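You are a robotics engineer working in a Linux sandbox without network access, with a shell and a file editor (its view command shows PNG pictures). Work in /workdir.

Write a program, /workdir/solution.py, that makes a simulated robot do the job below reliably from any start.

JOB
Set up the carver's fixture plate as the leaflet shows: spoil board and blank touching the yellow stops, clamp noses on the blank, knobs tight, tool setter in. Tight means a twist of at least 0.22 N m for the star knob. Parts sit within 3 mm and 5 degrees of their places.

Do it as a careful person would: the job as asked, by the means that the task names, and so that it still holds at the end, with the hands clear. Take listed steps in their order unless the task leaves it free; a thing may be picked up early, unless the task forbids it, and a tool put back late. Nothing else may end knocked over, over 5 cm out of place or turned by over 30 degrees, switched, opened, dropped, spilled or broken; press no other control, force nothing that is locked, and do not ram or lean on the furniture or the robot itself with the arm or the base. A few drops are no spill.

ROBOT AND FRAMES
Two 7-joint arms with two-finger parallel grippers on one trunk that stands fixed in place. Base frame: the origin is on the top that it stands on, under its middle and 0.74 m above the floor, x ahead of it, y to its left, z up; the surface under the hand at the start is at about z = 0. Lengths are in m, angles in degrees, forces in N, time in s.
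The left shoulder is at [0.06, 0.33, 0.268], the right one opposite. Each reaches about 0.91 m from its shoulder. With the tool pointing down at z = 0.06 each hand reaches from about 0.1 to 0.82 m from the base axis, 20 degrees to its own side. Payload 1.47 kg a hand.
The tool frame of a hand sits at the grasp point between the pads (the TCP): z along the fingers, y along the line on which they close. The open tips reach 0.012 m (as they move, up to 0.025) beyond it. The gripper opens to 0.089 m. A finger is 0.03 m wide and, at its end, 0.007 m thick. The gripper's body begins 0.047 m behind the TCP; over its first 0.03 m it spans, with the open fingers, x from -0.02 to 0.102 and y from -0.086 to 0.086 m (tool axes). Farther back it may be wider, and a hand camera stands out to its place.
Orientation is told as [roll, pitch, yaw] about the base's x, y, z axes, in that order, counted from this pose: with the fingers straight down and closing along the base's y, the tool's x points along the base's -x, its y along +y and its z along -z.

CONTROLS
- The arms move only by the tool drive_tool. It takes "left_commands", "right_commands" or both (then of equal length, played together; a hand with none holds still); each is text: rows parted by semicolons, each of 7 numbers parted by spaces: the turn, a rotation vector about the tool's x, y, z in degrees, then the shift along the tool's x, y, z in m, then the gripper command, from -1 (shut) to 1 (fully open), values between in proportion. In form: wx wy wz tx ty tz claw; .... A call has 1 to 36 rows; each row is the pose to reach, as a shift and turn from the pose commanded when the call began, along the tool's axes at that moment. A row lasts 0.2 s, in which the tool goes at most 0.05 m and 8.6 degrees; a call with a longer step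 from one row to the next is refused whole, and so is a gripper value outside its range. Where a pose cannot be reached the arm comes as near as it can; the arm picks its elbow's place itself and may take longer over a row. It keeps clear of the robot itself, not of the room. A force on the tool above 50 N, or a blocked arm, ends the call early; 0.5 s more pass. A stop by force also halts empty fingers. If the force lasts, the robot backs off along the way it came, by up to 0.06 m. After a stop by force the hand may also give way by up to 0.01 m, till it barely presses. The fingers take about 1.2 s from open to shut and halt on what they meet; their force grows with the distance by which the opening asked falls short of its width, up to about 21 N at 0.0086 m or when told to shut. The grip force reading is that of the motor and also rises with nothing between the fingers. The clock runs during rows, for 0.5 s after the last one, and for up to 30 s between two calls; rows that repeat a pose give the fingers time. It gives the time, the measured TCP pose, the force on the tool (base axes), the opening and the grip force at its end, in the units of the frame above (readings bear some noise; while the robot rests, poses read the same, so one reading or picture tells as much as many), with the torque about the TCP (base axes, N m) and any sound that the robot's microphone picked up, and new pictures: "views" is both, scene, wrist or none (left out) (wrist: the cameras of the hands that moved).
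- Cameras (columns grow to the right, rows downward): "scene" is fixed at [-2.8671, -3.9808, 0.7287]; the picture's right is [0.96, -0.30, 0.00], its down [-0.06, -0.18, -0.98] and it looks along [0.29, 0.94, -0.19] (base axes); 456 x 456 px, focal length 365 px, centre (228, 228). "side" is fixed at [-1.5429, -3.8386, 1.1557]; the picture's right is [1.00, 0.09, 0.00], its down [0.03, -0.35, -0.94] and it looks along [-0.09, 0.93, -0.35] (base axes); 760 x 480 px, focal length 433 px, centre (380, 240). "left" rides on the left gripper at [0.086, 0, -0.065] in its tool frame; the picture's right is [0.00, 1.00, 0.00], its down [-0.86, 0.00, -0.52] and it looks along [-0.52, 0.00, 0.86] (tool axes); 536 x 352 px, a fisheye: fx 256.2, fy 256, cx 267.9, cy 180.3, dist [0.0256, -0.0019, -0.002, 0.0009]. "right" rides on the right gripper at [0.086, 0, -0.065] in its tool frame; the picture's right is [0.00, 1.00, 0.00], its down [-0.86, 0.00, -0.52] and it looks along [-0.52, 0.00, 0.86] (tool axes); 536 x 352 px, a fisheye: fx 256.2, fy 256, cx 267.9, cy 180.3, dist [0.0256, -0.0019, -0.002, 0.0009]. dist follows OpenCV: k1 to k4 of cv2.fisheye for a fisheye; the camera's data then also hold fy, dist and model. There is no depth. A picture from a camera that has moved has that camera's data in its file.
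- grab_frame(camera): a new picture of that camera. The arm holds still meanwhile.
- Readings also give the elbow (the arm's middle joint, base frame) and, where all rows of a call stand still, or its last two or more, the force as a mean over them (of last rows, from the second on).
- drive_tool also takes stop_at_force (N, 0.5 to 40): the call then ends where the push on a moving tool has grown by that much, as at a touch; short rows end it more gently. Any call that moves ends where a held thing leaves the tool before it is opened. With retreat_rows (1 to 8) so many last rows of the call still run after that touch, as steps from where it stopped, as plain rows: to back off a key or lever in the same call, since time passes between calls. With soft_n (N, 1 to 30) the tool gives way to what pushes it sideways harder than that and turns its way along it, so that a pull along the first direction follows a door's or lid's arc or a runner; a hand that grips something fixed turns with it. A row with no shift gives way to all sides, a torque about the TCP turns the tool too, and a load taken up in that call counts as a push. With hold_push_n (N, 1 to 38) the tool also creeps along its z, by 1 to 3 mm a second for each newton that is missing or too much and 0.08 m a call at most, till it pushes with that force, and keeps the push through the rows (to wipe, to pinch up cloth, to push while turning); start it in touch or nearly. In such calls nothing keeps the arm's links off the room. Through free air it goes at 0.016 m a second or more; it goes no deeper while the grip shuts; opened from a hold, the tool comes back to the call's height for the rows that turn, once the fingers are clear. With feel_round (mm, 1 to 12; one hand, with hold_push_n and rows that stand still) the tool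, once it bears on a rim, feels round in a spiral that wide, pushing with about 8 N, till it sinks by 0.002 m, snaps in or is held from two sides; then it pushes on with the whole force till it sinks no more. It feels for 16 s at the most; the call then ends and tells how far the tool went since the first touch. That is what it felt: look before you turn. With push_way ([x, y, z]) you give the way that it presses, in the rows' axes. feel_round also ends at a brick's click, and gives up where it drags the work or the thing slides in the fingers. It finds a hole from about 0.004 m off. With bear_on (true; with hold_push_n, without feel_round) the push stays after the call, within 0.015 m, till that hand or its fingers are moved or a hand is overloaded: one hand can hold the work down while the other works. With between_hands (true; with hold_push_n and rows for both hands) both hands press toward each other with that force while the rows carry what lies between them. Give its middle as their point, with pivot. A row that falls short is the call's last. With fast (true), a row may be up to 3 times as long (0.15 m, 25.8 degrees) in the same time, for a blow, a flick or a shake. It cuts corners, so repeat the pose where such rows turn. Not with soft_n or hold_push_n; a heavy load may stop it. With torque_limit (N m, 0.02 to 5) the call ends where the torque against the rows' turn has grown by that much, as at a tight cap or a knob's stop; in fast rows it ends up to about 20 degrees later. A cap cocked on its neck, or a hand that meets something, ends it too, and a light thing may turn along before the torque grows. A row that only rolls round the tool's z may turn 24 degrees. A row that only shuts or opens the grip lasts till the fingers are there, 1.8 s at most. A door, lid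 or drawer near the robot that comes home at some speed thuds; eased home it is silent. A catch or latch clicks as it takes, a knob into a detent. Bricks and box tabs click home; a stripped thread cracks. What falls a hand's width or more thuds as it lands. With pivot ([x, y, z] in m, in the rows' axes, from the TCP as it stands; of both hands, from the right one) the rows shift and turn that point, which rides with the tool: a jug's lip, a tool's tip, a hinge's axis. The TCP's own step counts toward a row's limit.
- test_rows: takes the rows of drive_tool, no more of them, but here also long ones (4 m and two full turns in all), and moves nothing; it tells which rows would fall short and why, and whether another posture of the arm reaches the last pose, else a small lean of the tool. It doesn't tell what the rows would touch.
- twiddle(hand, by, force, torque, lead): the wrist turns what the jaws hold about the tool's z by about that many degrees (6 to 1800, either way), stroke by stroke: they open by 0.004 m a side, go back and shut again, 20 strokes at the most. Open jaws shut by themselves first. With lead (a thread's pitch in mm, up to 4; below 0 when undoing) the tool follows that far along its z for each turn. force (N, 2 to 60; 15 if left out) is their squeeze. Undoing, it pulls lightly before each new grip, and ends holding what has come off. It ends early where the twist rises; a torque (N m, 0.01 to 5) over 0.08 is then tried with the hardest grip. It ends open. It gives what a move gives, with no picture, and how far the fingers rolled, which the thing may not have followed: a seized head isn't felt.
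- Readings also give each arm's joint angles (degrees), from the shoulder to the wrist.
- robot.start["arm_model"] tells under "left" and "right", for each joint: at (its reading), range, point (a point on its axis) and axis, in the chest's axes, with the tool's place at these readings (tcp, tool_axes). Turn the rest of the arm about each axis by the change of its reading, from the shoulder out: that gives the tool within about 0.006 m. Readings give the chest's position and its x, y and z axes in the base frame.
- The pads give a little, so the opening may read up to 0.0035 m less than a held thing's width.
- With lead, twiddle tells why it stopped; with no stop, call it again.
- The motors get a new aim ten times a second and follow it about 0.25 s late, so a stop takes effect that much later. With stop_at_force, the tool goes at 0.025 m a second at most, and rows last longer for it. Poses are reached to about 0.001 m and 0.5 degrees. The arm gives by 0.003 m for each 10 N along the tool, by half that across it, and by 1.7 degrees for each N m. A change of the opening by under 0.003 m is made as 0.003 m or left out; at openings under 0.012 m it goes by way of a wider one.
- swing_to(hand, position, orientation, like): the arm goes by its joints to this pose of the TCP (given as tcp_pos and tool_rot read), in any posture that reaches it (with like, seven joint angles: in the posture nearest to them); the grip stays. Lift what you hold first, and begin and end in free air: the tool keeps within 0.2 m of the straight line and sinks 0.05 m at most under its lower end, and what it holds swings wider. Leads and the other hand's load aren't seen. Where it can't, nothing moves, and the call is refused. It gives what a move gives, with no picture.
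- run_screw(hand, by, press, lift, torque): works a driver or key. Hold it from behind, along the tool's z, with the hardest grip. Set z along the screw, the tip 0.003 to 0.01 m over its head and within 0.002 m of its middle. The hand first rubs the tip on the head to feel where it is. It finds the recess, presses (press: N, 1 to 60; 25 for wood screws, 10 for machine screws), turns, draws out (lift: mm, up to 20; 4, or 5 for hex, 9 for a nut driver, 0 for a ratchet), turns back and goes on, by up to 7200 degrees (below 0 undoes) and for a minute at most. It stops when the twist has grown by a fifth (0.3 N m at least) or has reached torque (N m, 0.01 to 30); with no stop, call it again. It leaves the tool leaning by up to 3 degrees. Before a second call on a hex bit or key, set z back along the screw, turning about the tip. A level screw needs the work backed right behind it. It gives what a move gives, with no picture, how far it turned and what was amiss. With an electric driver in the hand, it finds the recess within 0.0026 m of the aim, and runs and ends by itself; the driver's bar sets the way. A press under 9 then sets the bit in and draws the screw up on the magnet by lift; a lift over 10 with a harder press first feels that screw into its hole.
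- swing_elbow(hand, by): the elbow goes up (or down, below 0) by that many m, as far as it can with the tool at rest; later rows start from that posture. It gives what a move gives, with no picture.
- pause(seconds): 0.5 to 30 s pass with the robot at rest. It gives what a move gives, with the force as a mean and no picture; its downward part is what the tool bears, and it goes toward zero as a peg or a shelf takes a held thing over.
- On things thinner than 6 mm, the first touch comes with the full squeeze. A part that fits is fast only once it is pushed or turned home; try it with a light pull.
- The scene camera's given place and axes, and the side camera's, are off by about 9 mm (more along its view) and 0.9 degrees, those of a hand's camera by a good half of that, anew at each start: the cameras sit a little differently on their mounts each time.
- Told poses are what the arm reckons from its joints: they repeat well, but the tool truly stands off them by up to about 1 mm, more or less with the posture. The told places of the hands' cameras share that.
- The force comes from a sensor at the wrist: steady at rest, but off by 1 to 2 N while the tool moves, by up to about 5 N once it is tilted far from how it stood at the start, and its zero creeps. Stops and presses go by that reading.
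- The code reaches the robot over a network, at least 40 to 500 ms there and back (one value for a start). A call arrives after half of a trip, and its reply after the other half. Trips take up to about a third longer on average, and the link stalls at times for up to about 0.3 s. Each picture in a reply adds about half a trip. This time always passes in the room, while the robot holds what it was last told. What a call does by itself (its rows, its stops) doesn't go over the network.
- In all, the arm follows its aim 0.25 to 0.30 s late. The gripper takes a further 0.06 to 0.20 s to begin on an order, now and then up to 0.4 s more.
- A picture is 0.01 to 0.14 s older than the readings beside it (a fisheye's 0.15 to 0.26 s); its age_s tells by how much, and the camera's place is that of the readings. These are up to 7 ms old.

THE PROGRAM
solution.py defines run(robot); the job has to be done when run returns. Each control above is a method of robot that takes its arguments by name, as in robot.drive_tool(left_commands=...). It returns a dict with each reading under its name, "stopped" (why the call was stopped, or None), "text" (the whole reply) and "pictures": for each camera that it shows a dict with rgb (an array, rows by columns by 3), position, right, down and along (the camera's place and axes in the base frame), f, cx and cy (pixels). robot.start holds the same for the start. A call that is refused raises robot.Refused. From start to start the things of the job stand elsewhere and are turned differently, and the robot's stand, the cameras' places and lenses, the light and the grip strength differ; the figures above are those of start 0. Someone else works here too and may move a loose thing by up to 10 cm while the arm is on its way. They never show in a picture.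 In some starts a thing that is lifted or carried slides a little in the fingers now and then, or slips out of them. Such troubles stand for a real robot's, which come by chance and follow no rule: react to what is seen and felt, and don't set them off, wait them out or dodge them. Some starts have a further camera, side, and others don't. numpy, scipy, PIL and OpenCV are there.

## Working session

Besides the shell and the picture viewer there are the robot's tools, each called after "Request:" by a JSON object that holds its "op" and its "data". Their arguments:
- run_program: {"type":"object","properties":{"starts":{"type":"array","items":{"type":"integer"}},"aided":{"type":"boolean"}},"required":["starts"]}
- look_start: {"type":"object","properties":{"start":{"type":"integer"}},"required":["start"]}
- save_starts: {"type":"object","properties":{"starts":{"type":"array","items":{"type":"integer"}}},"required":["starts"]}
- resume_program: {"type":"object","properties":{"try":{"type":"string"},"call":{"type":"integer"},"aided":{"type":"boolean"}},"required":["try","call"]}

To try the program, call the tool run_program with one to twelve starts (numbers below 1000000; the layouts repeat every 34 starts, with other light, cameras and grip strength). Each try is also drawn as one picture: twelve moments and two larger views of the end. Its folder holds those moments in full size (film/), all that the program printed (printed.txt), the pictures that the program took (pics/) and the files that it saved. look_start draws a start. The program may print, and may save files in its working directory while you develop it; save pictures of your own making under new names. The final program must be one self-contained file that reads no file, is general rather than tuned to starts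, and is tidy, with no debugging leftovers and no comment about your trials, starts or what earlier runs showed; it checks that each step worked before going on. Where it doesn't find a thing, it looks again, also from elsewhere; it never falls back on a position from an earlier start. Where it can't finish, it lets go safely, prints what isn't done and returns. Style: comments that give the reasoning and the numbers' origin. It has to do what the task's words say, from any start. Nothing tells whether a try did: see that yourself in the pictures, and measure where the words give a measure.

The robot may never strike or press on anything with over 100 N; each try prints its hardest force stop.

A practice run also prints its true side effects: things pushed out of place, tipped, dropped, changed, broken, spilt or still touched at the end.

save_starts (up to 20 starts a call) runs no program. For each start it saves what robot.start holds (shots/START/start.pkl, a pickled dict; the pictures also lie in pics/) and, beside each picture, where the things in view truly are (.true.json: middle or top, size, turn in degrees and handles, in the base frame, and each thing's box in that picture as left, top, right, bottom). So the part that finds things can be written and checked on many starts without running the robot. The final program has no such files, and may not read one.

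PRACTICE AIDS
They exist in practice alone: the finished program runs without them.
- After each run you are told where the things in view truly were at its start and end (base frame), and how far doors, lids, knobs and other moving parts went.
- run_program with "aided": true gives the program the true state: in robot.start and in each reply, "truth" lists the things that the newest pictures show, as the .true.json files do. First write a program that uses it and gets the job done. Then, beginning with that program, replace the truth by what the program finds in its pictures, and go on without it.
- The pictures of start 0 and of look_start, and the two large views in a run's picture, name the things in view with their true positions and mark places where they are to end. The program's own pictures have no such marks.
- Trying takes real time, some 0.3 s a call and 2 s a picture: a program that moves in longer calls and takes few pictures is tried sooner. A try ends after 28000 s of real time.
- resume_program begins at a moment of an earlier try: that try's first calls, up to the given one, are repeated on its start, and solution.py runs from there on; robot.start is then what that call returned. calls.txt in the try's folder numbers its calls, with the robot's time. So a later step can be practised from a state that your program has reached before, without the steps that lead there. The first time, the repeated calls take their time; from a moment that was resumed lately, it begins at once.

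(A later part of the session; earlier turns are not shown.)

View /workdir/v/m0.png

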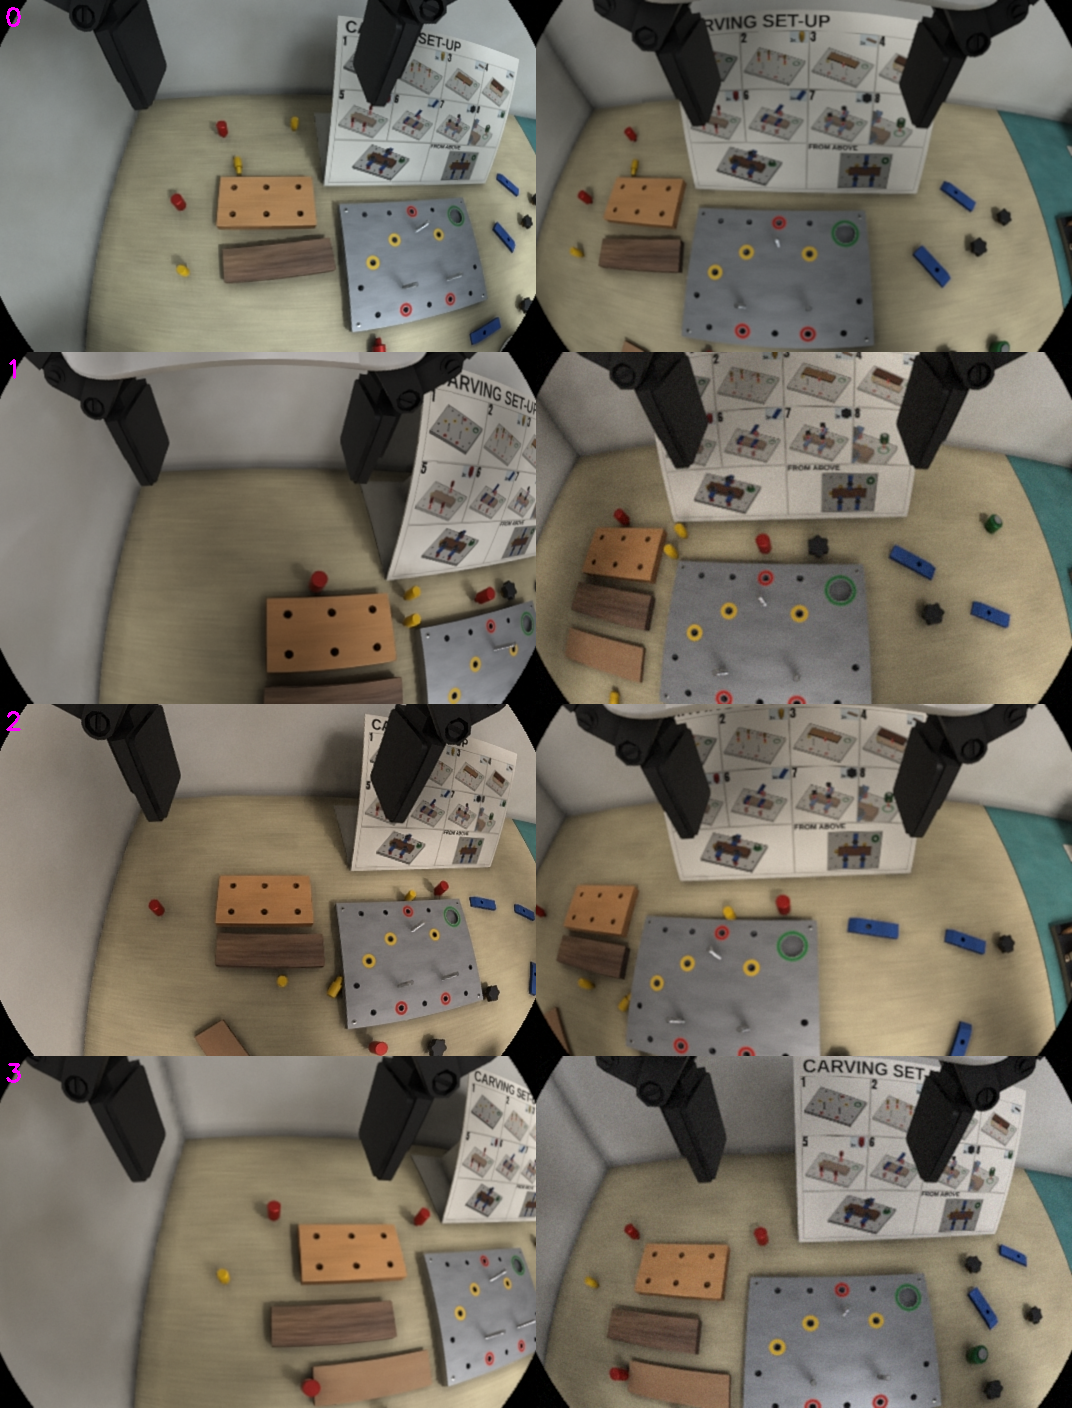

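View /workdir/v/m4.png

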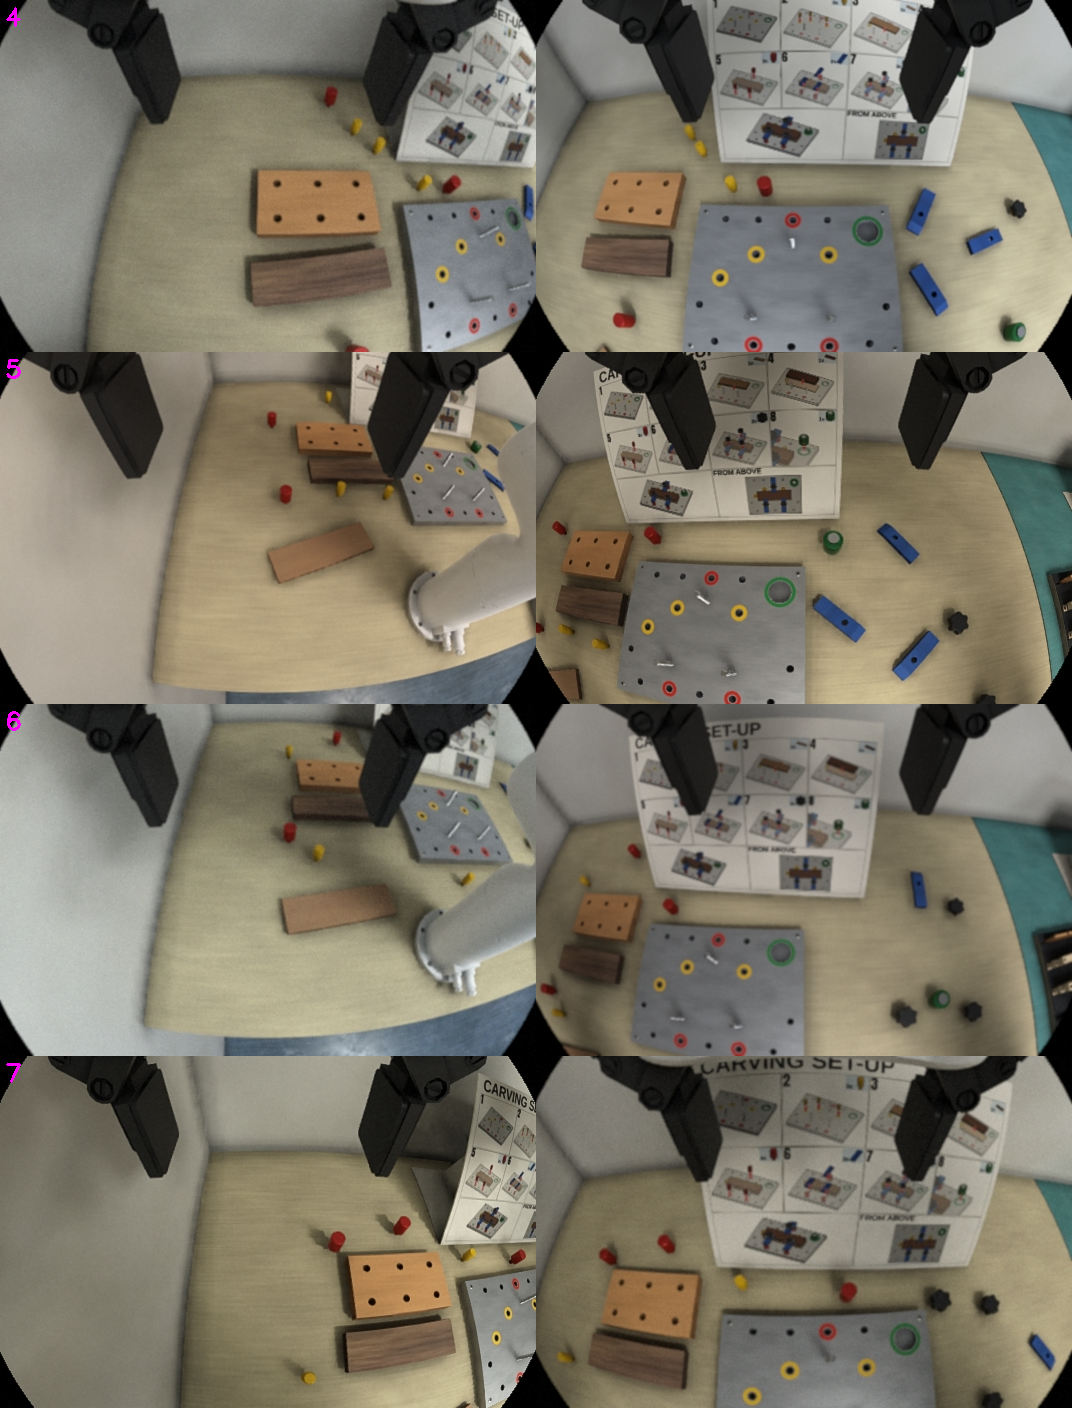

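View /workdir/v/m8.png

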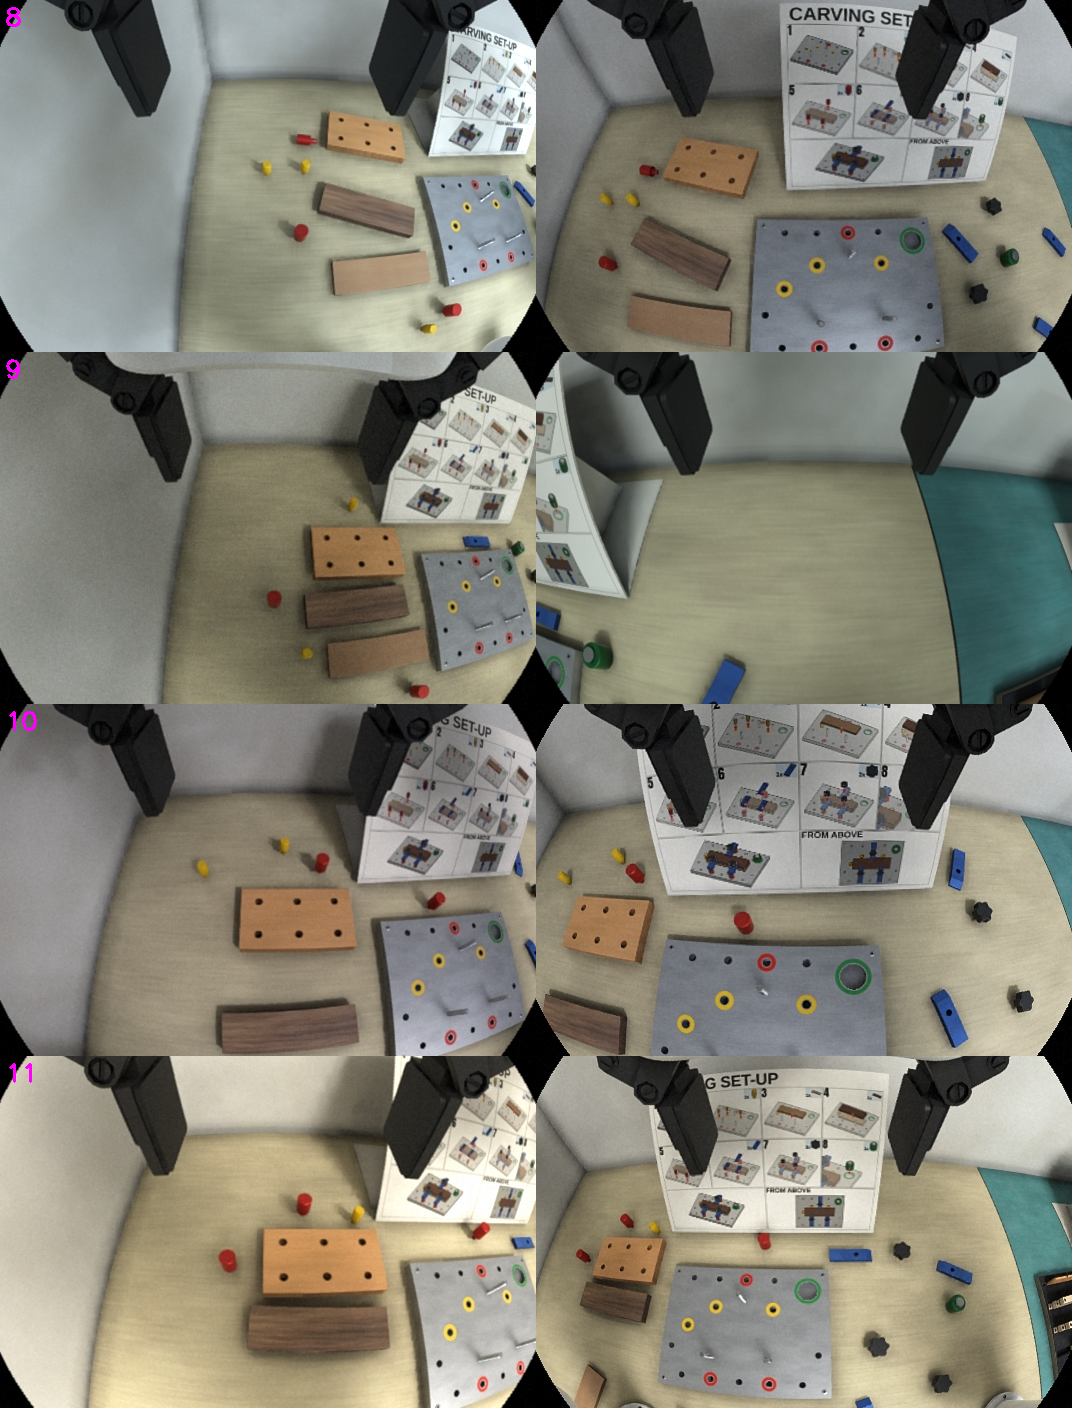

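```bash
cd /workdir; cat > lay.py <<'E'
import pickle,json,numpy as np,cv2
cols={'blue':(255,80,0),'green':(0,160,0),'red':(0,0,255),'yellow':(0,200,220),'star':(0,0,0),'spoil':(120,160,220),'thick':(40,60,100),'drilled':(0,130,255),'leaflet':(150,150,150)}
tiles=[];names=set()
for s in range(34):
    d=pickle.load(open(f'shots/{s}/start.pkl','rb'))
    th={}
    for c in d['pictures']:
        for t in json.load(open(f'shots/{s}/pics/000_{c}.true.json'))['things']:
            th[(t['name'],tuple(t['centre']))]=t; names.add((t['name'],tuple(t['size']),t['tilt']))
    im=np.full((200,360,3),255,np.uint8);S=230
    P=lambda x,y:(int(180-y*S),int(185-x*S))
    for t in th.values():
        c=cols.get(t['name'].split()[0],(255,0,255));x,y,_=t['centre'];a=np.radians(t['yaw']);w,h,_=t['size']
        if t['tilt']: cv2.circle(im,P(x,y),7,c,1)
        R=np.array([[np.cos(a),-np.sin(a)],[np.sin(a),np.cos(a)]])
        pts=np.array([P(*(np.array([x,y])+R@[i*w/2,j*h/2])) for i,j in((1,1),(1,-1),(-1,-1),(-1,1))])
        cv2.fillPoly(im,[pts],c)
    for y in(.33,-.33): cv2.drawMarker(im,P(.06,y),(0,0,0),0,8)
    cv2.putText(im,f'{s} n={len(th)}',(3,15),0,.5,(0,0,0),1);cv2.rectangle(im,(0,0),(359,199),(0,0,0),1)
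    tiles.append(im)
tiles+= [tiles[0]*0]*2
cv2.imwrite('v/lay.png',np.vstack([np.hstack(tiles[i:i+4]) for i in range(0,36,4)]))
for n in sorted(names):print(n)
E
python3 lay.py
```

```text
('blue strap clamp', (0.024, 0.082, 0.01), 0)
('drilled post block', (0.17, 0.096, 0.02), 0)
('green tool setter', (0.032, 0.032, 0.031), 0)
('leaflet', (0.42, 0.193, 0.265), 0)
('red heel post', (0.022, 0.022, 0.041), 0)
('red heel post', (0.022, 0.022, 0.041), 19)
('red heel post', (0.022, 0.022, 0.041), 90)
('spoil board', (0.18, 0.056, 0.01), 0)
('star knob', (0.035, 0.032, 0.023), 0)
('thick carving blank', (0.18, 0.056, 0.018), 0)
('yellow stop', (0.016, 0.016, 0.036), 0)
('yellow stop', (0.016, 0.016, 0.036), 90)
```

View /workdir/v/lay.png

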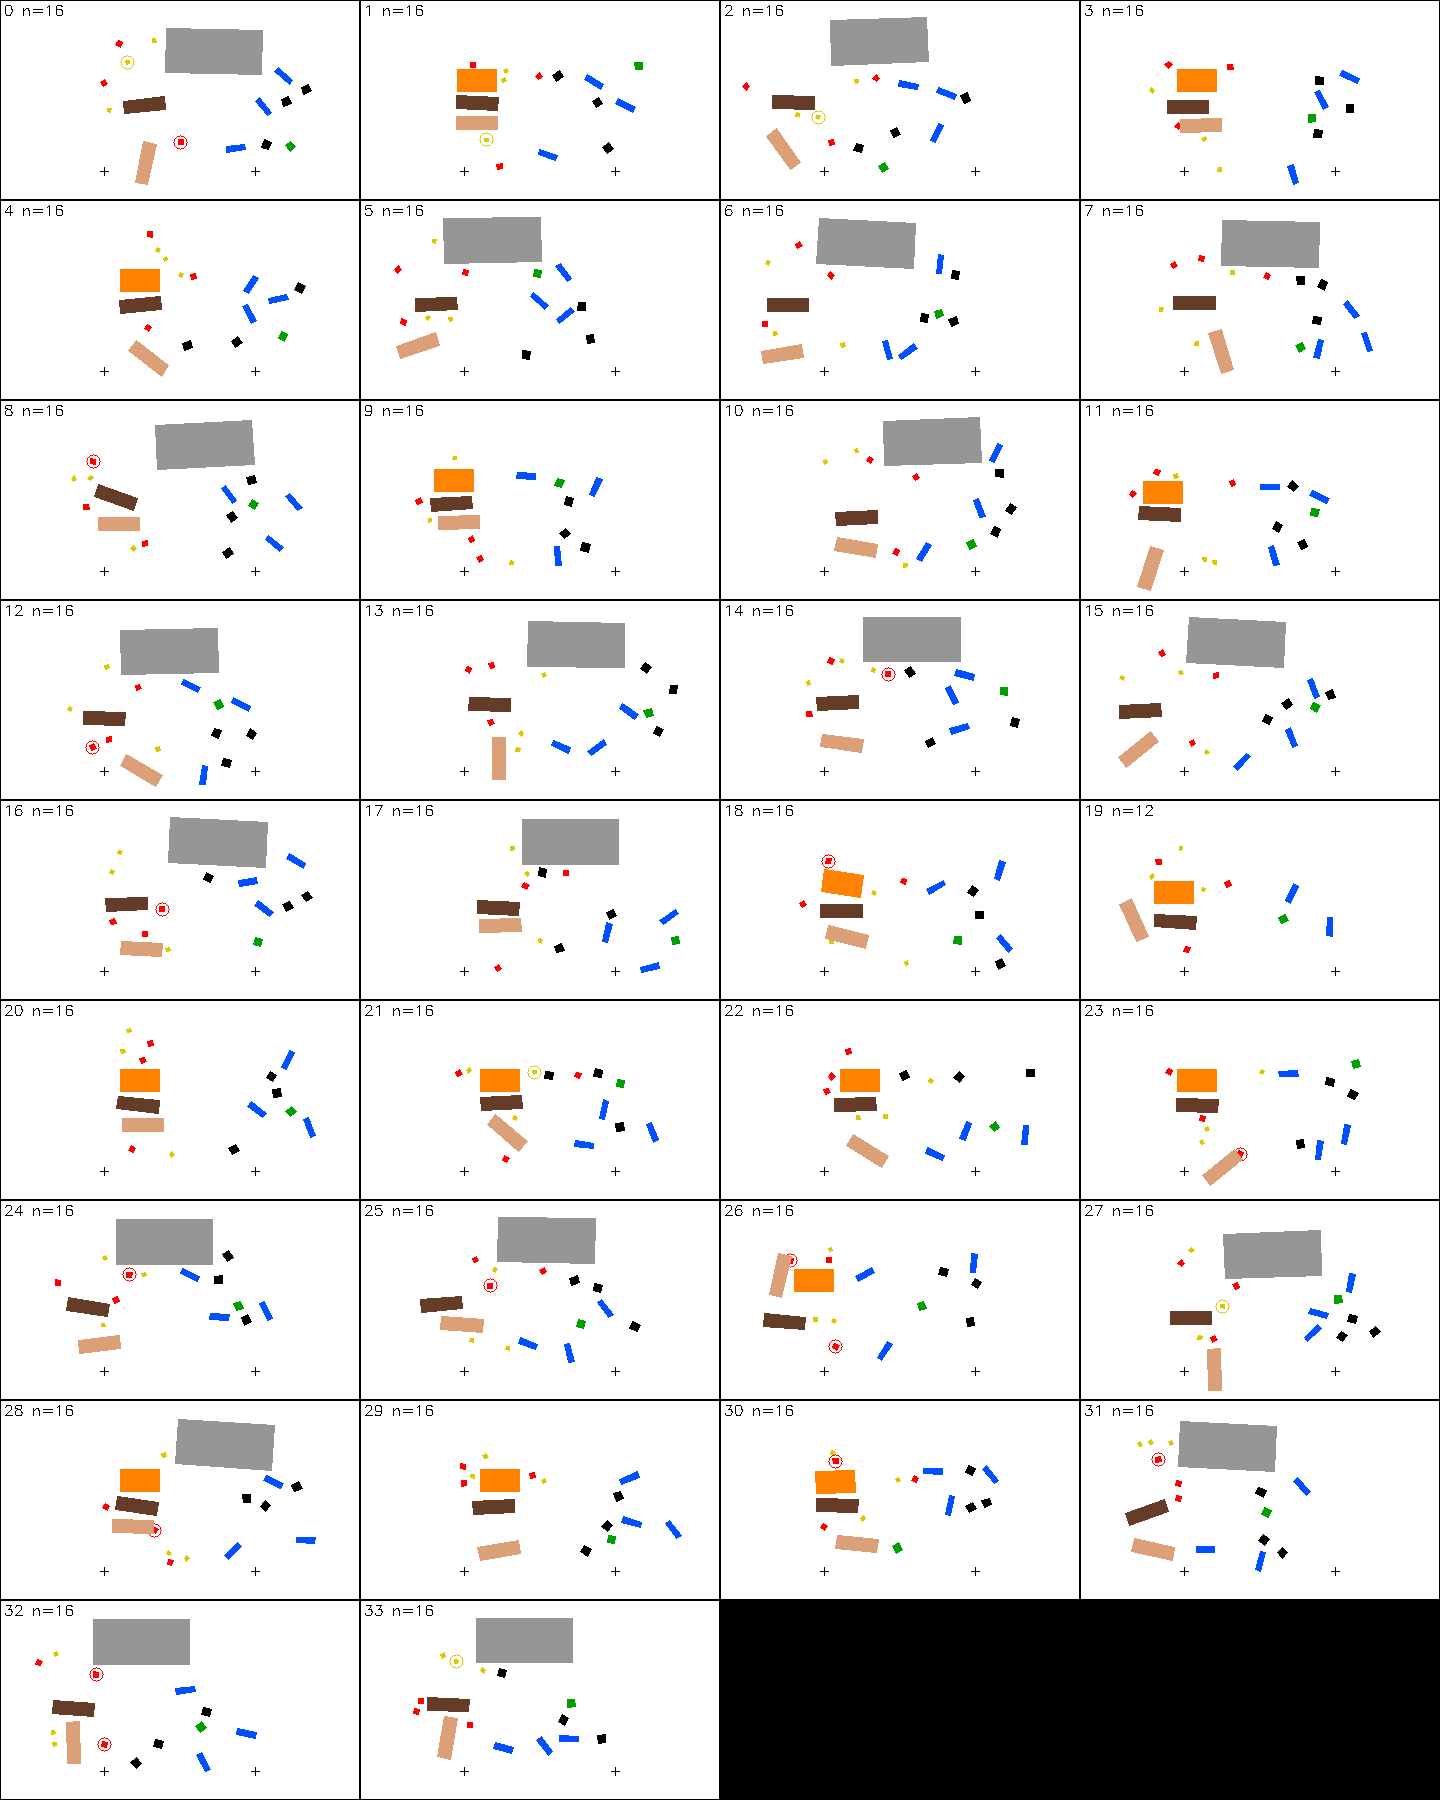

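```bash
cd /workdir; cat > base.py <<'E'
import numpy as np, pickle, time
from scipy.spatial.transform import Rotation as Rot
R0=np.diag([-1.,1,-1])
def RPY(r,p,y): return Rot.from_euler('xyz',[r,p,y],degrees=True).as_matrix()@R0
class Arm:
    def __init__(s,robot,h):
        s.robot=robot;s.h=h;s.last=robot.start;s.sync();s.g=s.last[h+'_opening']/0.089*2-1
    def pose(s): return np.array(s.last[s.h+'_tcp_pos']),RPY(*s.last[s.h+'_tool_rot'])
    def sync(s): s.p,s.R=s.pose()
    def rows(s,poses):
        out=[]
        for p,R,g in poses:
            w=Rot.from_matrix(s.R.T@R).as_rotvec(degrees=True);t=s.R.T@(p-s.p)
            out.append(' '.join(f'{v:.5f}' for v in [*w,*t,g]))
        return ';'.join(out)
    def go(s,p=None,R=None,g=None,step=0.04,views='none',hold=0,**kw):
        p=s.p if p is None else np.array(p,float);R=s.R if R is None else R
        g=s.g if g is None else g
        w=Rot.from_matrix(s.R.T@R).as_rotvec()
        n=max(1,int(np.ceil(max(np.linalg.norm(p-s.p)/step,np.degrees(np.linalg.norm(w))/8))))
        ps=[(s.p+(p-s.p)*k/n,s.R@Rot.from_rotvec(w*k/n).as_matrix(),g) for k in range(1,n+1)]
        ps+=[ps[-1]]*hold
        s.g=g
        while ps:
            c,ps=ps[:36],ps[36:]
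            s.last=s.robot.drive_tool(**{s.h+'_commands':s.rows(c)},views=views if not ps else 'none',**kw)
            if s.last['stopped']:
                s.sync();print('STOP',s.last['stopped']);break
            s.p,s.R=c[-1][0],c[-1][1]
        return s.last
    def err(s):
        p,R=s.pose();return np.round((p-s.p)*1000,2),np.round(Rot.from_matrix(R@s.R.T).as_rotvec(degrees=True),2)
CAM=np.array([0.086,0,-0.065]);LOOK=np.array([-0.516,0,0.856])
def aim(target,R,d): return np.array(target)-R@(CAM+LOOK*d)
E
cat > e1.py <<'E'
def run(robot):
    L,Rr=Arm(robot,'left'),Arm(robot,'right')
    a=Rr
    R=RPY(0,-23,0)
    n=0
    for z in (0.185,0.12,0.045):
        for y in (0.0,-0.1,-0.2,-0.3) if n%2==0 else (-0.3,-0.2,-0.1,0.0):
            t=np.array([0.485+z*0.193/0.265,y,z+0.02])
            r=a.go(aim(t,R,0.17)+[0,0,0.0],R,views='wrist',hold=2)
            print(a.err(),r['time_s'])
        n+=1
    print(r['text'])
    print({k:v for k,v in r.items() if k not in('text','pictures')})
    a.go([0.3,-0.15,0.2],RPY(0,0,0),views='wrist',hold=2)
    print(a.err())
    print(robot.test_rows(right_commands='0 0 0 0 0 0.1 1;0 0 90 0 0 0.1 1;0 0 180 0 0 0.1 1'))
E
cat base.py e1.py > solution.py
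```

```text
(no output)
```

Request:
{"op": "run_program", "data": {"starts": [0], "aided": true}}

```text
start 0: the program ran to its end; ended at 28 s after 14 calls; force stops 0; side effects: none; picture: runs/003_start0/film.png
truly, at the start (base frame, m): yellow stop middle [0.533, 0.228, 0.008], turned -79.0 degrees; red heel post middle [0.614, 0.264, 0.021], turned 148.0 degrees; blue strap clamp middle [0.474, -0.451, 0.005], turned -41.0 degrees; yellow stop middle [0.325, 0.307, 0.018], turned 171.0 degrees; red heel post middle [0.186, -0.003, 0.011], turned 91.0 degrees; blue strap clamp middle [0.34, -0.363, 0.005], turned 128.0 degrees; yellow stop middle [0.629, 0.112, 0.018], turned 94.0 degrees; red heel post middle [0.445, 0.329, 0.021], turned 36.0 degrees; blue strap clamp middle [0.16, -0.243, 0.005], turned 8.0 degrees; spoil board middle [0.095, 0.149, 0.005], turned 168.0 degrees; thick carving blank middle [0.346, 0.154, 0.009], turned -84.0 degrees; green tool setter middle [0.168, -0.48, 0.016], turned 41.0 degrees; star knob middle [0.363, -0.462, 0.012], turned 110.0 degrees; star knob middle [0.417, -0.549, 0.012], turned 112.0 degrees; star knob middle [0.175, -0.375, 0.012], turned -22.0 degrees; leaflet middle [0.581, -0.148, 0.133], turned -91.0 degrees
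truly, at the end (base frame, m): yellow stop middle [0.533, 0.228, 0.008], turned -79.0 degrees; red heel post middle [0.614, 0.264, 0.021], turned 148.0 degrees; blue strap clamp middle [0.474, -0.451, 0.005], turned -41.0 degrees; yellow stop middle [0.325, 0.307, 0.018], turned 171.0 degrees; red heel post middle [0.186, -0.003, 0.011], turned 91.0 degrees; blue strap clamp middle [0.34, -0.363, 0.005], turned 128.0 degrees; yellow stop middle [0.629, 0.112, 0.018], turned 94.0 degrees; red heel post middle [0.445, 0.329, 0.021], turned 36.0 degrees; blue strap clamp middle [0.16, -0.243, 0.005], turned 8.0 degrees; spoil board middle [0.095, 0.149, 0.005], turned 168.0 degrees; thick carving blank middle [0.346, 0.154, 0.009], turned -84.0 degrees; green tool setter middle [0.168, -0.48, 0.016], turned 41.0 degrees; star knob middle [0.363, -0.462, 0.012], turned 110.0 degrees; star knob middle [0.417, -0.549, 0.012], turned 112.0 degrees; star knob middle [0.175, -0.375, 0.012], turned -22.0 degrees; leaflet middle [0.581, -0.148, 0.133], turned -91.0 degrees
0, 'tilt': 0, 'foot_top_z': [0.0, 0.265]}]}
(array([-0.6, -0.7,  0.7]), array([ 0. , -0.2,  0.2]))
{'stopped': None, 'text': 'every row is in reach', 'every row is in reach': '', 'truth': [{'name': 'yellow stop', 'centre': [0.533, 0.228, 0.008], 'size': [0.016, 0.016, 0.036], 'yaw': -79.0, 'tilt': 90, 'foot_top_z': [-0.003, 0.019]}, {'name': 'red heel post', 'centre': [0.614, 0.264, 0.021], 'size': [0.022, 0.022, 0.041], 'yaw': 148.0, 'tilt': 0, 'foot_top_z': [0.0, 0.041]}, {'name': 'blue strap clamp', 'centre': [0.474, -0.451, 0.005], 'size': [0.024, 0.082, 0.01], 'yaw': -41.0, 'tilt': 0, 'foot_top_z': [0.0, 0.01]}, {'name': 'yellow stop', 'centre': [0.325, 0.307, 0.018], 'size': [0.016, 0.016, 0.036], 'yaw':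 171.0, 'tilt': 0, 'foot_top_z': [0.0, 0.036]}, {'name': 'red heel post', 'centre': [0.186, -0.003, 0.011], 'size': [0.022, 0.022, 0.041], 'yaw': 91.0, 'tilt': 90, 'foot_top_z': [-0.002, 0.024]}, {'name': 'blue strap clamp', 'centre': [0.34, -0.363, 0.005], 'size': [0.024, 0.082, 0.01], 'yaw': 128.0, 'tilt': 0, 'foot_top_z': [0.0, 0.01]}, {'name': 'yellow stop', 'centre': [0.629, 0.112, 0.018], 'size': [0.016, 0.016, 0.036], 'yaw': 94.0, 'tilt': 0, 'foot_top_z': [0.0, 0.036]}, {'name': 'red heel post', 'centre': [0.445, 0.329, 0.021], 'size': [0.022, 0.022, 0.041], 'yaw': 36.0, 'tilt': 0, 'foot_top_z': [0.0, 0.041]}, {'name': 'blue strap clamp', 'centre': [0.16, -0.243, 0.005], 'size': [0.024, 0.082, 0.01], 'yaw': 8.0, 'tilt': 0, 'foot_top_z': [0.0, 0.01]}, {'name': 'spoil board', 'centre': [0.095, 0.149, 0.005], 'size': [0.18, 0.056, 0.01], 'yaw': 168.0, 'tilt': 0, 'foot_top_z': [0.0, 0.01]}, {'name': 'thick carving blank', 'centre': [0.346, 0.154, 0.009], 'size': [0.18, 0.056, 0.018], 'yaw': -84.0, 'tilt': 0, 'foot_top_z': [0.0, 0.018]}, {'name': 'green tool setter', 'centre': [0.168, -0.48, 0.016], 'size': [0.032, 0.032, 0.031], 'yaw': 41.0, 'tilt': 0, 'foot_top_z': [0.0, 0.031]}, {'name': 'star knob', 'centre': [0.363, -0.462, 0.012], 'size': [0.035, 0.032, 0.023], 'yaw': 110.0, 'tilt': 0, 'foot_top_z': [0.0, 0.023]}, {'name': 'star knob', 'centre': [0.417, -0.549, 0.012], 'size': [0.035, 0.032, 0.023], 'yaw': 112.0, 'tilt': 0, 'foot_top_z': [0.0, 0.023]}, {'name': 'star knob', 'centre': [0.175, -0.375, 0.012], 'size': [0.035, 0.032, 0.023], 'yaw': -22.0, 'tilt': 0, 'foot_top_z': [0.0, 0.023]}, {'name': 'leaflet', 'centre': [0.581, -0.148, 0.133], 'size': [0.42, 0.193, 0.265], 'yaw': -91.0, 'tilt': 0, 'foot_top_z': [0.0, 0.265]}], 'pictures': {}}
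```

```bash
cd /workdir; ls runs/003_start0 runs/003_start0/pics | head -70; cut -c1-300 runs/003_start0/printed.txt | head -40; cat runs/003_start0/calls.txt | cut -c1-200
cat > mp.py <<'E'
import sys,cv2,numpy as np
out,cols,sc=sys.argv[1],int(sys.argv[2]),float(sys.argv[3])
ims=[]
for f in sys.argv[4:]:
    im=cv2.imread(f)
    if '/film/' not in f: im=im[::-1,::-1]
    im=cv2.resize(im,None,fx=sc,fy=sc,interpolation=cv2.INTER_CUBIC if sc>1 else cv2.INTER_AREA)
    cv2.putText(im,f.split('/')[-1][:-4],(3,14),0,.5,(255,0,255),1);ims.append(im)
while len(ims)%cols: ims.append(ims[0]*0)
cv2.imwrite(out,np.vstack([np.hstack(ims[i:i+cols]) for i in range(0,len(ims),cols)]))
E
python3 mp.py v/a.png 3 1 $(ls runs/003_start0/pics/*right.png | tail -13 | head -12)
```

```text
runs/003_start0:
calls.txt
film
film.png
pics
printed.txt
solution.py

runs/003_start0/pics:
000_left.json
000_left.png
000_right.json
000_right.png
000_scene.json
000_scene.png
000_side.json
000_side.png
001_right.json
001_right.png
002_right.json
002_right.png
003_right.json
003_right.png
005_right.json
005_right.png
006_right.json
006_right.png
007_right.json
007_right.png
009_right.json
009_right.png
010_right.json
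010_right.png
011_right.json
011_right.png
013_right.json
013_right.png
014_right.json
014_right.png
015_right.json
015_right.png
017_right.json
017_right.png
(array([-0.09, -0.1 ,  0.15]), array([ 0.18,  0.1 , -0.22])) 2.5
(array([-0.19, -0.6 , -0.25]), array([ 0.28,  0.1 , -0.18])) 4.5
(array([-0.49, -0.2 , -0.25]), array([ 0.09,  0.1 , -0.06])) 6.5
(array([-0.59, -0.7 ,  0.25]), array([ 0.09,  0.1 , -0.06])) 8.4
(array([-0.05,  0.2 ,  0.75]), array([ 0.09,  0.1 , -0.06])) 10.4
(array([-0.15,  0.1 ,  0.05]), array([ 0.09,  0.1 , -0.06])) 12.4
(array([ 0.25, -0.3 ,  0.35]), array([ 0.09,  0.1 , -0.06])) 14.3
(array([-0.25, -0.3 ,  0.05]), array([ 0.09,  0.1 , -0.06])) 16.3
(array([ 0.07, -0.6 ,  0.15]), array([ 0.09,  0.1 , -0.06])) 18.3
(array([-0.33, -0.1 , -0.05]), array([ 0.09,  0.1 , -0.06])) 20.2
(array([-0.93, -0.4 ,  0.25]), array([ 0.09,  0.1 , -0.06])) 22.2
(array([-0.73, -0.8 ,  0.35]), array([ 0.09,  0.1 , -0.06])) 24.2
time_s: 24.2
left_tcp_pos: [0.3505, 0.1737, 0.3698]
left_tool_rot: [0.0, 0.0, 0.0]
left_force: [0.0, -0.2, 0.1]
left_mean force: [-0.03, -0.08, 0.06]
left_wrist_torque: [0.03, -0.01, 0.0]
left_opening: 0.0887
left_gripper_force: 0.1
left_joint angles: [26.2, -28.0, 1.5, 120.1, 0.7, 87.9, -152.5]
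left_elbow: [-0.022, 0.3689, 0.551]
right_tcp_pos: [0.484, -0.3008, 0.1388]
right_tool_rot: [0.1, -22.9, -0.1]
right_force: [-0.4, -0.2, 0.3]
right_mean force: [-0.31, -0.41, 0.05]
right_wrist_torque: [0.03, -0.04, 0.02]
right_opening: 0.0887
right_gripper_force: 0.1
right_joint angles: [42.0, -14.4, -42.0, 153.3, -33.0, 16.9, -150.9]
right_elbow: [0.0581, -0.3801, 0.562]
right joints allow a turn about the tool's z of: [360.0, -50.0]
chest position: [-0.0, 0.0, 0.268]
chest axes: [[1.0, 0.0, 0.0], [0.0, 1.0, 0.0], [0.0, 0.0, 1.0]]
{'stopped': None, 'time_s': 24.2, 'left_tcp_pos': [0.3505, 0.1737, 0.3698], 'left_tool_rot': [0.0, 0.0, 0.0], 'left_force': [0.0, -0.2, 0.1], 'left_mean force': [-0.03, -0.08, 0.06], 'left_wrist_torque': [0.03, -0.01, 0.0], 'left_opening': 0.0887, 'left_gripper_force': 0.1, 'left_joint angles': [26.
(array([-0.6, -0.7,  0.7]), array([ 0. , -0.2,  0.2]))
{'stopped': None, 'text': 'every row is in reach', 'every row is in reach': '', 'truth': [{'name': 'yellow stop', 'centre': [0.533, 0.228, 0.008], 'size': [0.016, 0.016, 0.036], 'yaw': -79.0, 'tilt': 90, 'foot_top_z': [-0.003, 0.019]}, {'name': 'red heel post', 'centre': [0.614, 0.264, 0.021], 'size
1 2.5 s drive_tool
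2 4.5 s drive_tool
3 6.5 s drive_tool
4 8.4 s drive_tool
5 10.4 s drive_tool
6 12.4 s drive_tool
7 14.3 s drive_tool
8 16.3 s drive_tool
9 18.3 s drive_tool
10 20.2 s drive_tool
11 22.2 s drive_tool
12 24.2 s drive_tool
13 27.0 s drive_tool
14 27.4 s test_rows
```

View /workdir/v/a.png

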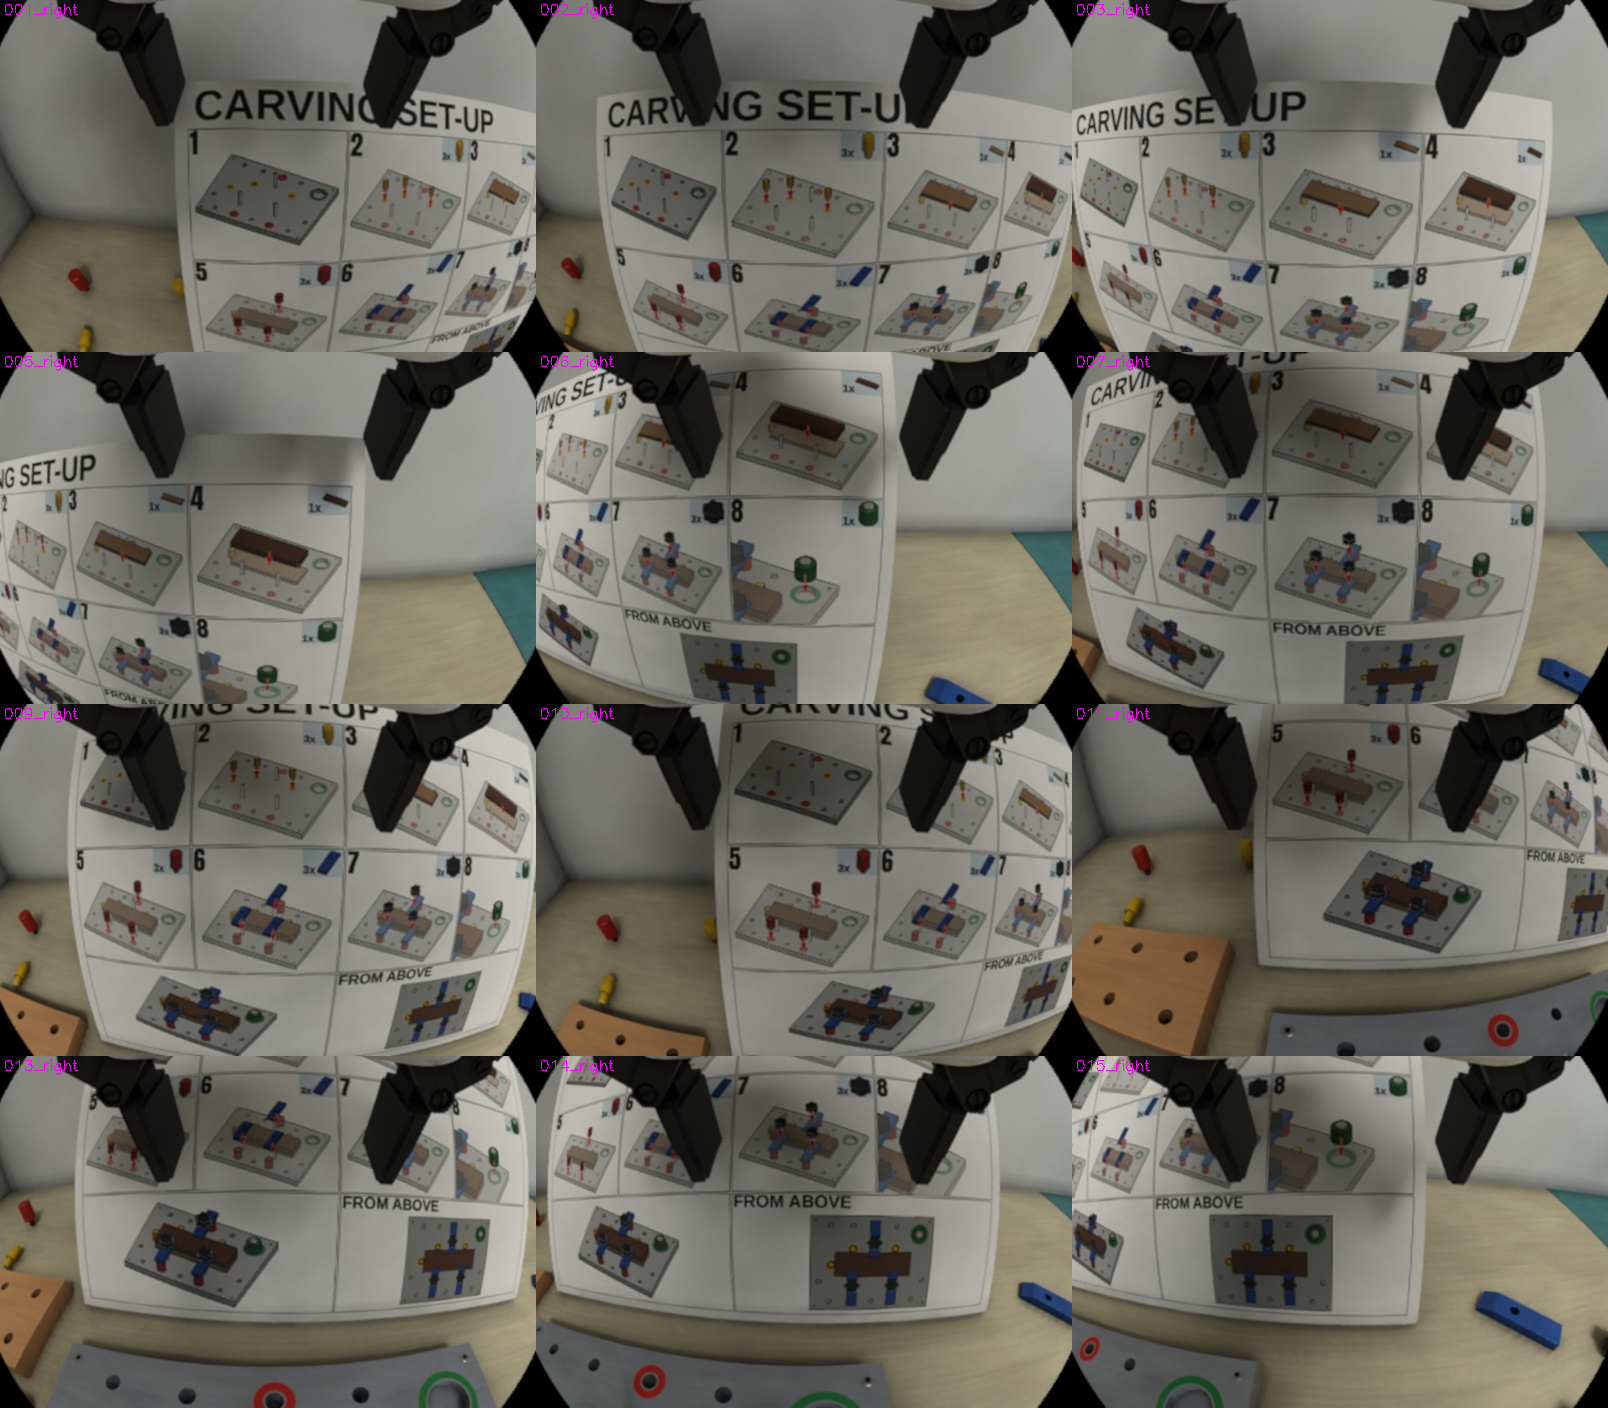

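```bash
cd /workdir; cat > e2.py <<'E'
def run(robot):
    L,Rr=Arm(robot,'left'),Arm(robot,'right')
    a=Rr
    log=[]
    def shot(a,t,R,d,**k):
        r=a.go(aim(t,R,d),R,views='wrist',hold=2,**k); log.append(r)
        print(a.err(),r['time_s'],r[a.h+'_joint angles'])
    R=RPY(0,-23,0)
    shot(a,[0.515,-0.245,0.045],R,0.135)
    shot(a,[0.515,-0.05,0.045],R,0.135)
    R=RPY(0,0,0)
    a.go([0.33,-0.15,0.2],R)
    for p in ([0.33,-0.15,0.2],[0.33,-0.07,0.12],[0.33,-0.2,0.12],[0.25,-0.2,0.12],[0.25,-0.07,0.12]):
        log.append(a.go(p,R,views='wrist',hold=2))
    shot(a,[0.34,-0.363,0.005],R,0.14)
    shot(a,[0.363,-0.462,0.012],R,0.14)
    R=RPY(0,-30,0)
    shot(a,[0.363,-0.462,0.012],R,0.14)
    shot(a,[0.34,-0.363,0.005],R,0.14)
    R=RPY(0,0,0)
    a.go([0.3,-0.48,0.15],R)
    shot(a,[0.168,-0.48,0.016],R,0.15)
    a.go([0.3,-0.48,0.25],R)
    a=L
    shot(a,[0.325,0.307,0.018],R,0.15)
    shot(a,[0.445,0.329,0.021],R,0.15)
    shot(a,[0.533,0.228,0.008],R,0.15)
    a.go([0.3,0.15,0.2],R)
    shot(a,[0.186,-0.003,0.011],R,0.15)
    a.go([0.3,0.15,0.2],R)
    R=RPY(0,-30,0)
    shot(a,[0.325,0.307,0.018],R,0.15)
    shot(a,[0.445,0.329,0.021],R,0.15)
    pickle.dump(log,open('log.pkl','wb'))
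E
cat base.py e2.py > solution.py
```

```text
(no output)
```

Request:
{"op": "run_program", "data": {"starts": [0], "aided": true}}

```text
start 0: the program ran to its end; ended at 56 s after 23 calls; force stops 0; side effects: pressed on wallx+ with the arm or base; picture: runs/004_start0/film.png
truly, at the start (base frame, m): yellow stop middle [0.533, 0.228, 0.008], turned -79.0 degrees; red heel post middle [0.614, 0.264, 0.021], turned 148.0 degrees; blue strap clamp middle [0.474, -0.451, 0.005], turned -41.0 degrees; yellow stop middle [0.325, 0.307, 0.018], turned 171.0 degrees; red heel post middle [0.186, -0.003, 0.011], turned 91.0 degrees; blue strap clamp middle [0.34, -0.363, 0.005], turned 128.0 degrees; yellow stop middle [0.629, 0.112, 0.018], turned 94.0 degrees; red heel post middle [0.445, 0.329, 0.021], turned 36.0 degrees; blue strap clamp middle [0.16, -0.243, 0.005], turned 8.0 degrees; spoil board middle [0.095, 0.149, 0.005], turned 168.0 degrees; thick carving blank middle [0.346, 0.154, 0.009], turned -84.0 degrees; green tool setter middle [0.168, -0.48, 0.016], turned 41.0 degrees; star knob middle [0.363, -0.462, 0.012], turned 110.0 degrees; star knob middle [0.417, -0.549, 0.012], turned 112.0 degrees; star knob middle [0.175, -0.375, 0.012], turned -22.0 degrees; leaflet middle [0.581, -0.148, 0.133], turned -91.0 degrees
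truly, at the end (base frame, m): yellow stop middle [0.533, 0.228, 0.008], turned -79.0 degrees; red heel post middle [0.614, 0.264, 0.021], turned 148.0 degrees; blue strap clamp middle [0.474, -0.451, 0.005], turned -41.0 degrees; yellow stop middle [0.325, 0.307, 0.018], turned 171.0 degrees; red heel post middle [0.186, -0.003, 0.011], turned 91.0 degrees; blue strap clamp middle [0.34, -0.363, 0.005], turned 128.0 degrees; yellow stop middle [0.629, 0.112, 0.018], turned 94.0 degrees; red heel post middle [0.445, 0.329, 0.021], turned 36.0 degrees; blue strap clamp middle [0.16, -0.243, 0.005], turned 8.0 degrees; spoil board middle [0.095, 0.149, 0.005], turned 168.0 degrees; thick carving blank middle [0.346, 0.154, 0.009], turned -84.0 degrees; green tool setter middle [0.168, -0.48, 0.016], turned 41.0 degrees; star knob middle [0.363, -0.462, 0.012], turned 110.0 degrees; star knob middle [0.417, -0.549, 0.012], turned 112.0 degrees; star knob middle [0.175, -0.375, 0.012], turned -22.0 degrees; drilled post block middle [0.453, 0.173, 0.01], turned -90.0 degrees
(array([ 0.21, -0.6 ,  0.77]), array([-0. ,  0.1,  0.1])) 2.7 [49.1, 1.9, -39.9, 149.0, -19.5, 7.3, -151.7]
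(array([ 0.11,  0.2 , -0.23]), array([-0. ,  0.1,  0.1])) 5.1 [64.4, 15.5, -30.8, 131.0, -17.8, 17.5, -128.1]
(array([-0.36, -1.2 ,  0.86]), array([ 0.1, -0.1,  0. ])) 19.9 [43.0, -22.0, -56.1, 162.3, -32.8, 34.8, -163.2]
(array([-0.46, -0.3 ,  0.16]), array([ 0.1, -0.1,  0. ])) 21.9 [52.2, -24.8, -79.4, 152.1, -39.9, 39.9, -173.5]
(array([-0.3 , -0.2 ,  0.13]), array([-0.09, -0.1 ,  0.15])) 24.1 [28.8, -29.8, -89.8, 166.6, -100.6, 2.9, -144.7]
(array([ 0.2 , -0.4 ,  0.13]), array([-0.17, -0.  ,  0.1 ])) 26.0 [25.2, -43.1, -77.6, 179.0, -114.4, 19.3, -123.0]
(array([ 2.4,  6.7, -8.4]), array([ 0.1, -1.9,  0. ])) 31.0 [-86.1, -10.2, 28.5, 156.4, -167.7, -32.3, -68.3]
STOP stopped in row 3 (left hand): the arm was blocked; the commanded pose is now the measured one
(array([0., 0., 0.]), array([0., 0., 0.])) 35.4 [21.5, -31.8, 2.3, 132.3, 1.2, 79.9, -156.9]
STOP stopped in row 1 (left hand): the arm was blocked (forearm on something outside); the commanded pose is now the measured one
(array([0., 0., 0.]), array([0., 0., 0.])) 38.7 [21.5, -31.7, 2.0, 132.2, 0.9, 79.9, -156.6]
(array([-0.4,  0.1, -0.1]), array([0.2, 0. , 0. ])) 41.7 [16.3, 17.4, -4.4, 122.9, 1.8, 39.8, -169.3]
(array([ 0. , -0.3,  0.5]), array([0.2, 0. , 0. ])) 47.6 [38.1, -5.1, 30.4, 150.7, 4.5, 33.9, -115.3]
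STOP stopped in row 1 (left hand): the arm was blocked (forearm on something outside); the commanded pose is now the measured one
(array([0., 0., 0.]), array([0., 0., 0.])) 51.7 [25.7, -33.0, 10.2, 151.1, 5.7, 61.7, -148.1]
(array([-1.15,  0.4 ,  0.09]), array([ 0.26,  0.1 , -0.25])) 55.3 [-28.7, -9.7, 20.5, 172.5, -28.2, -15.0, -158.7]
```

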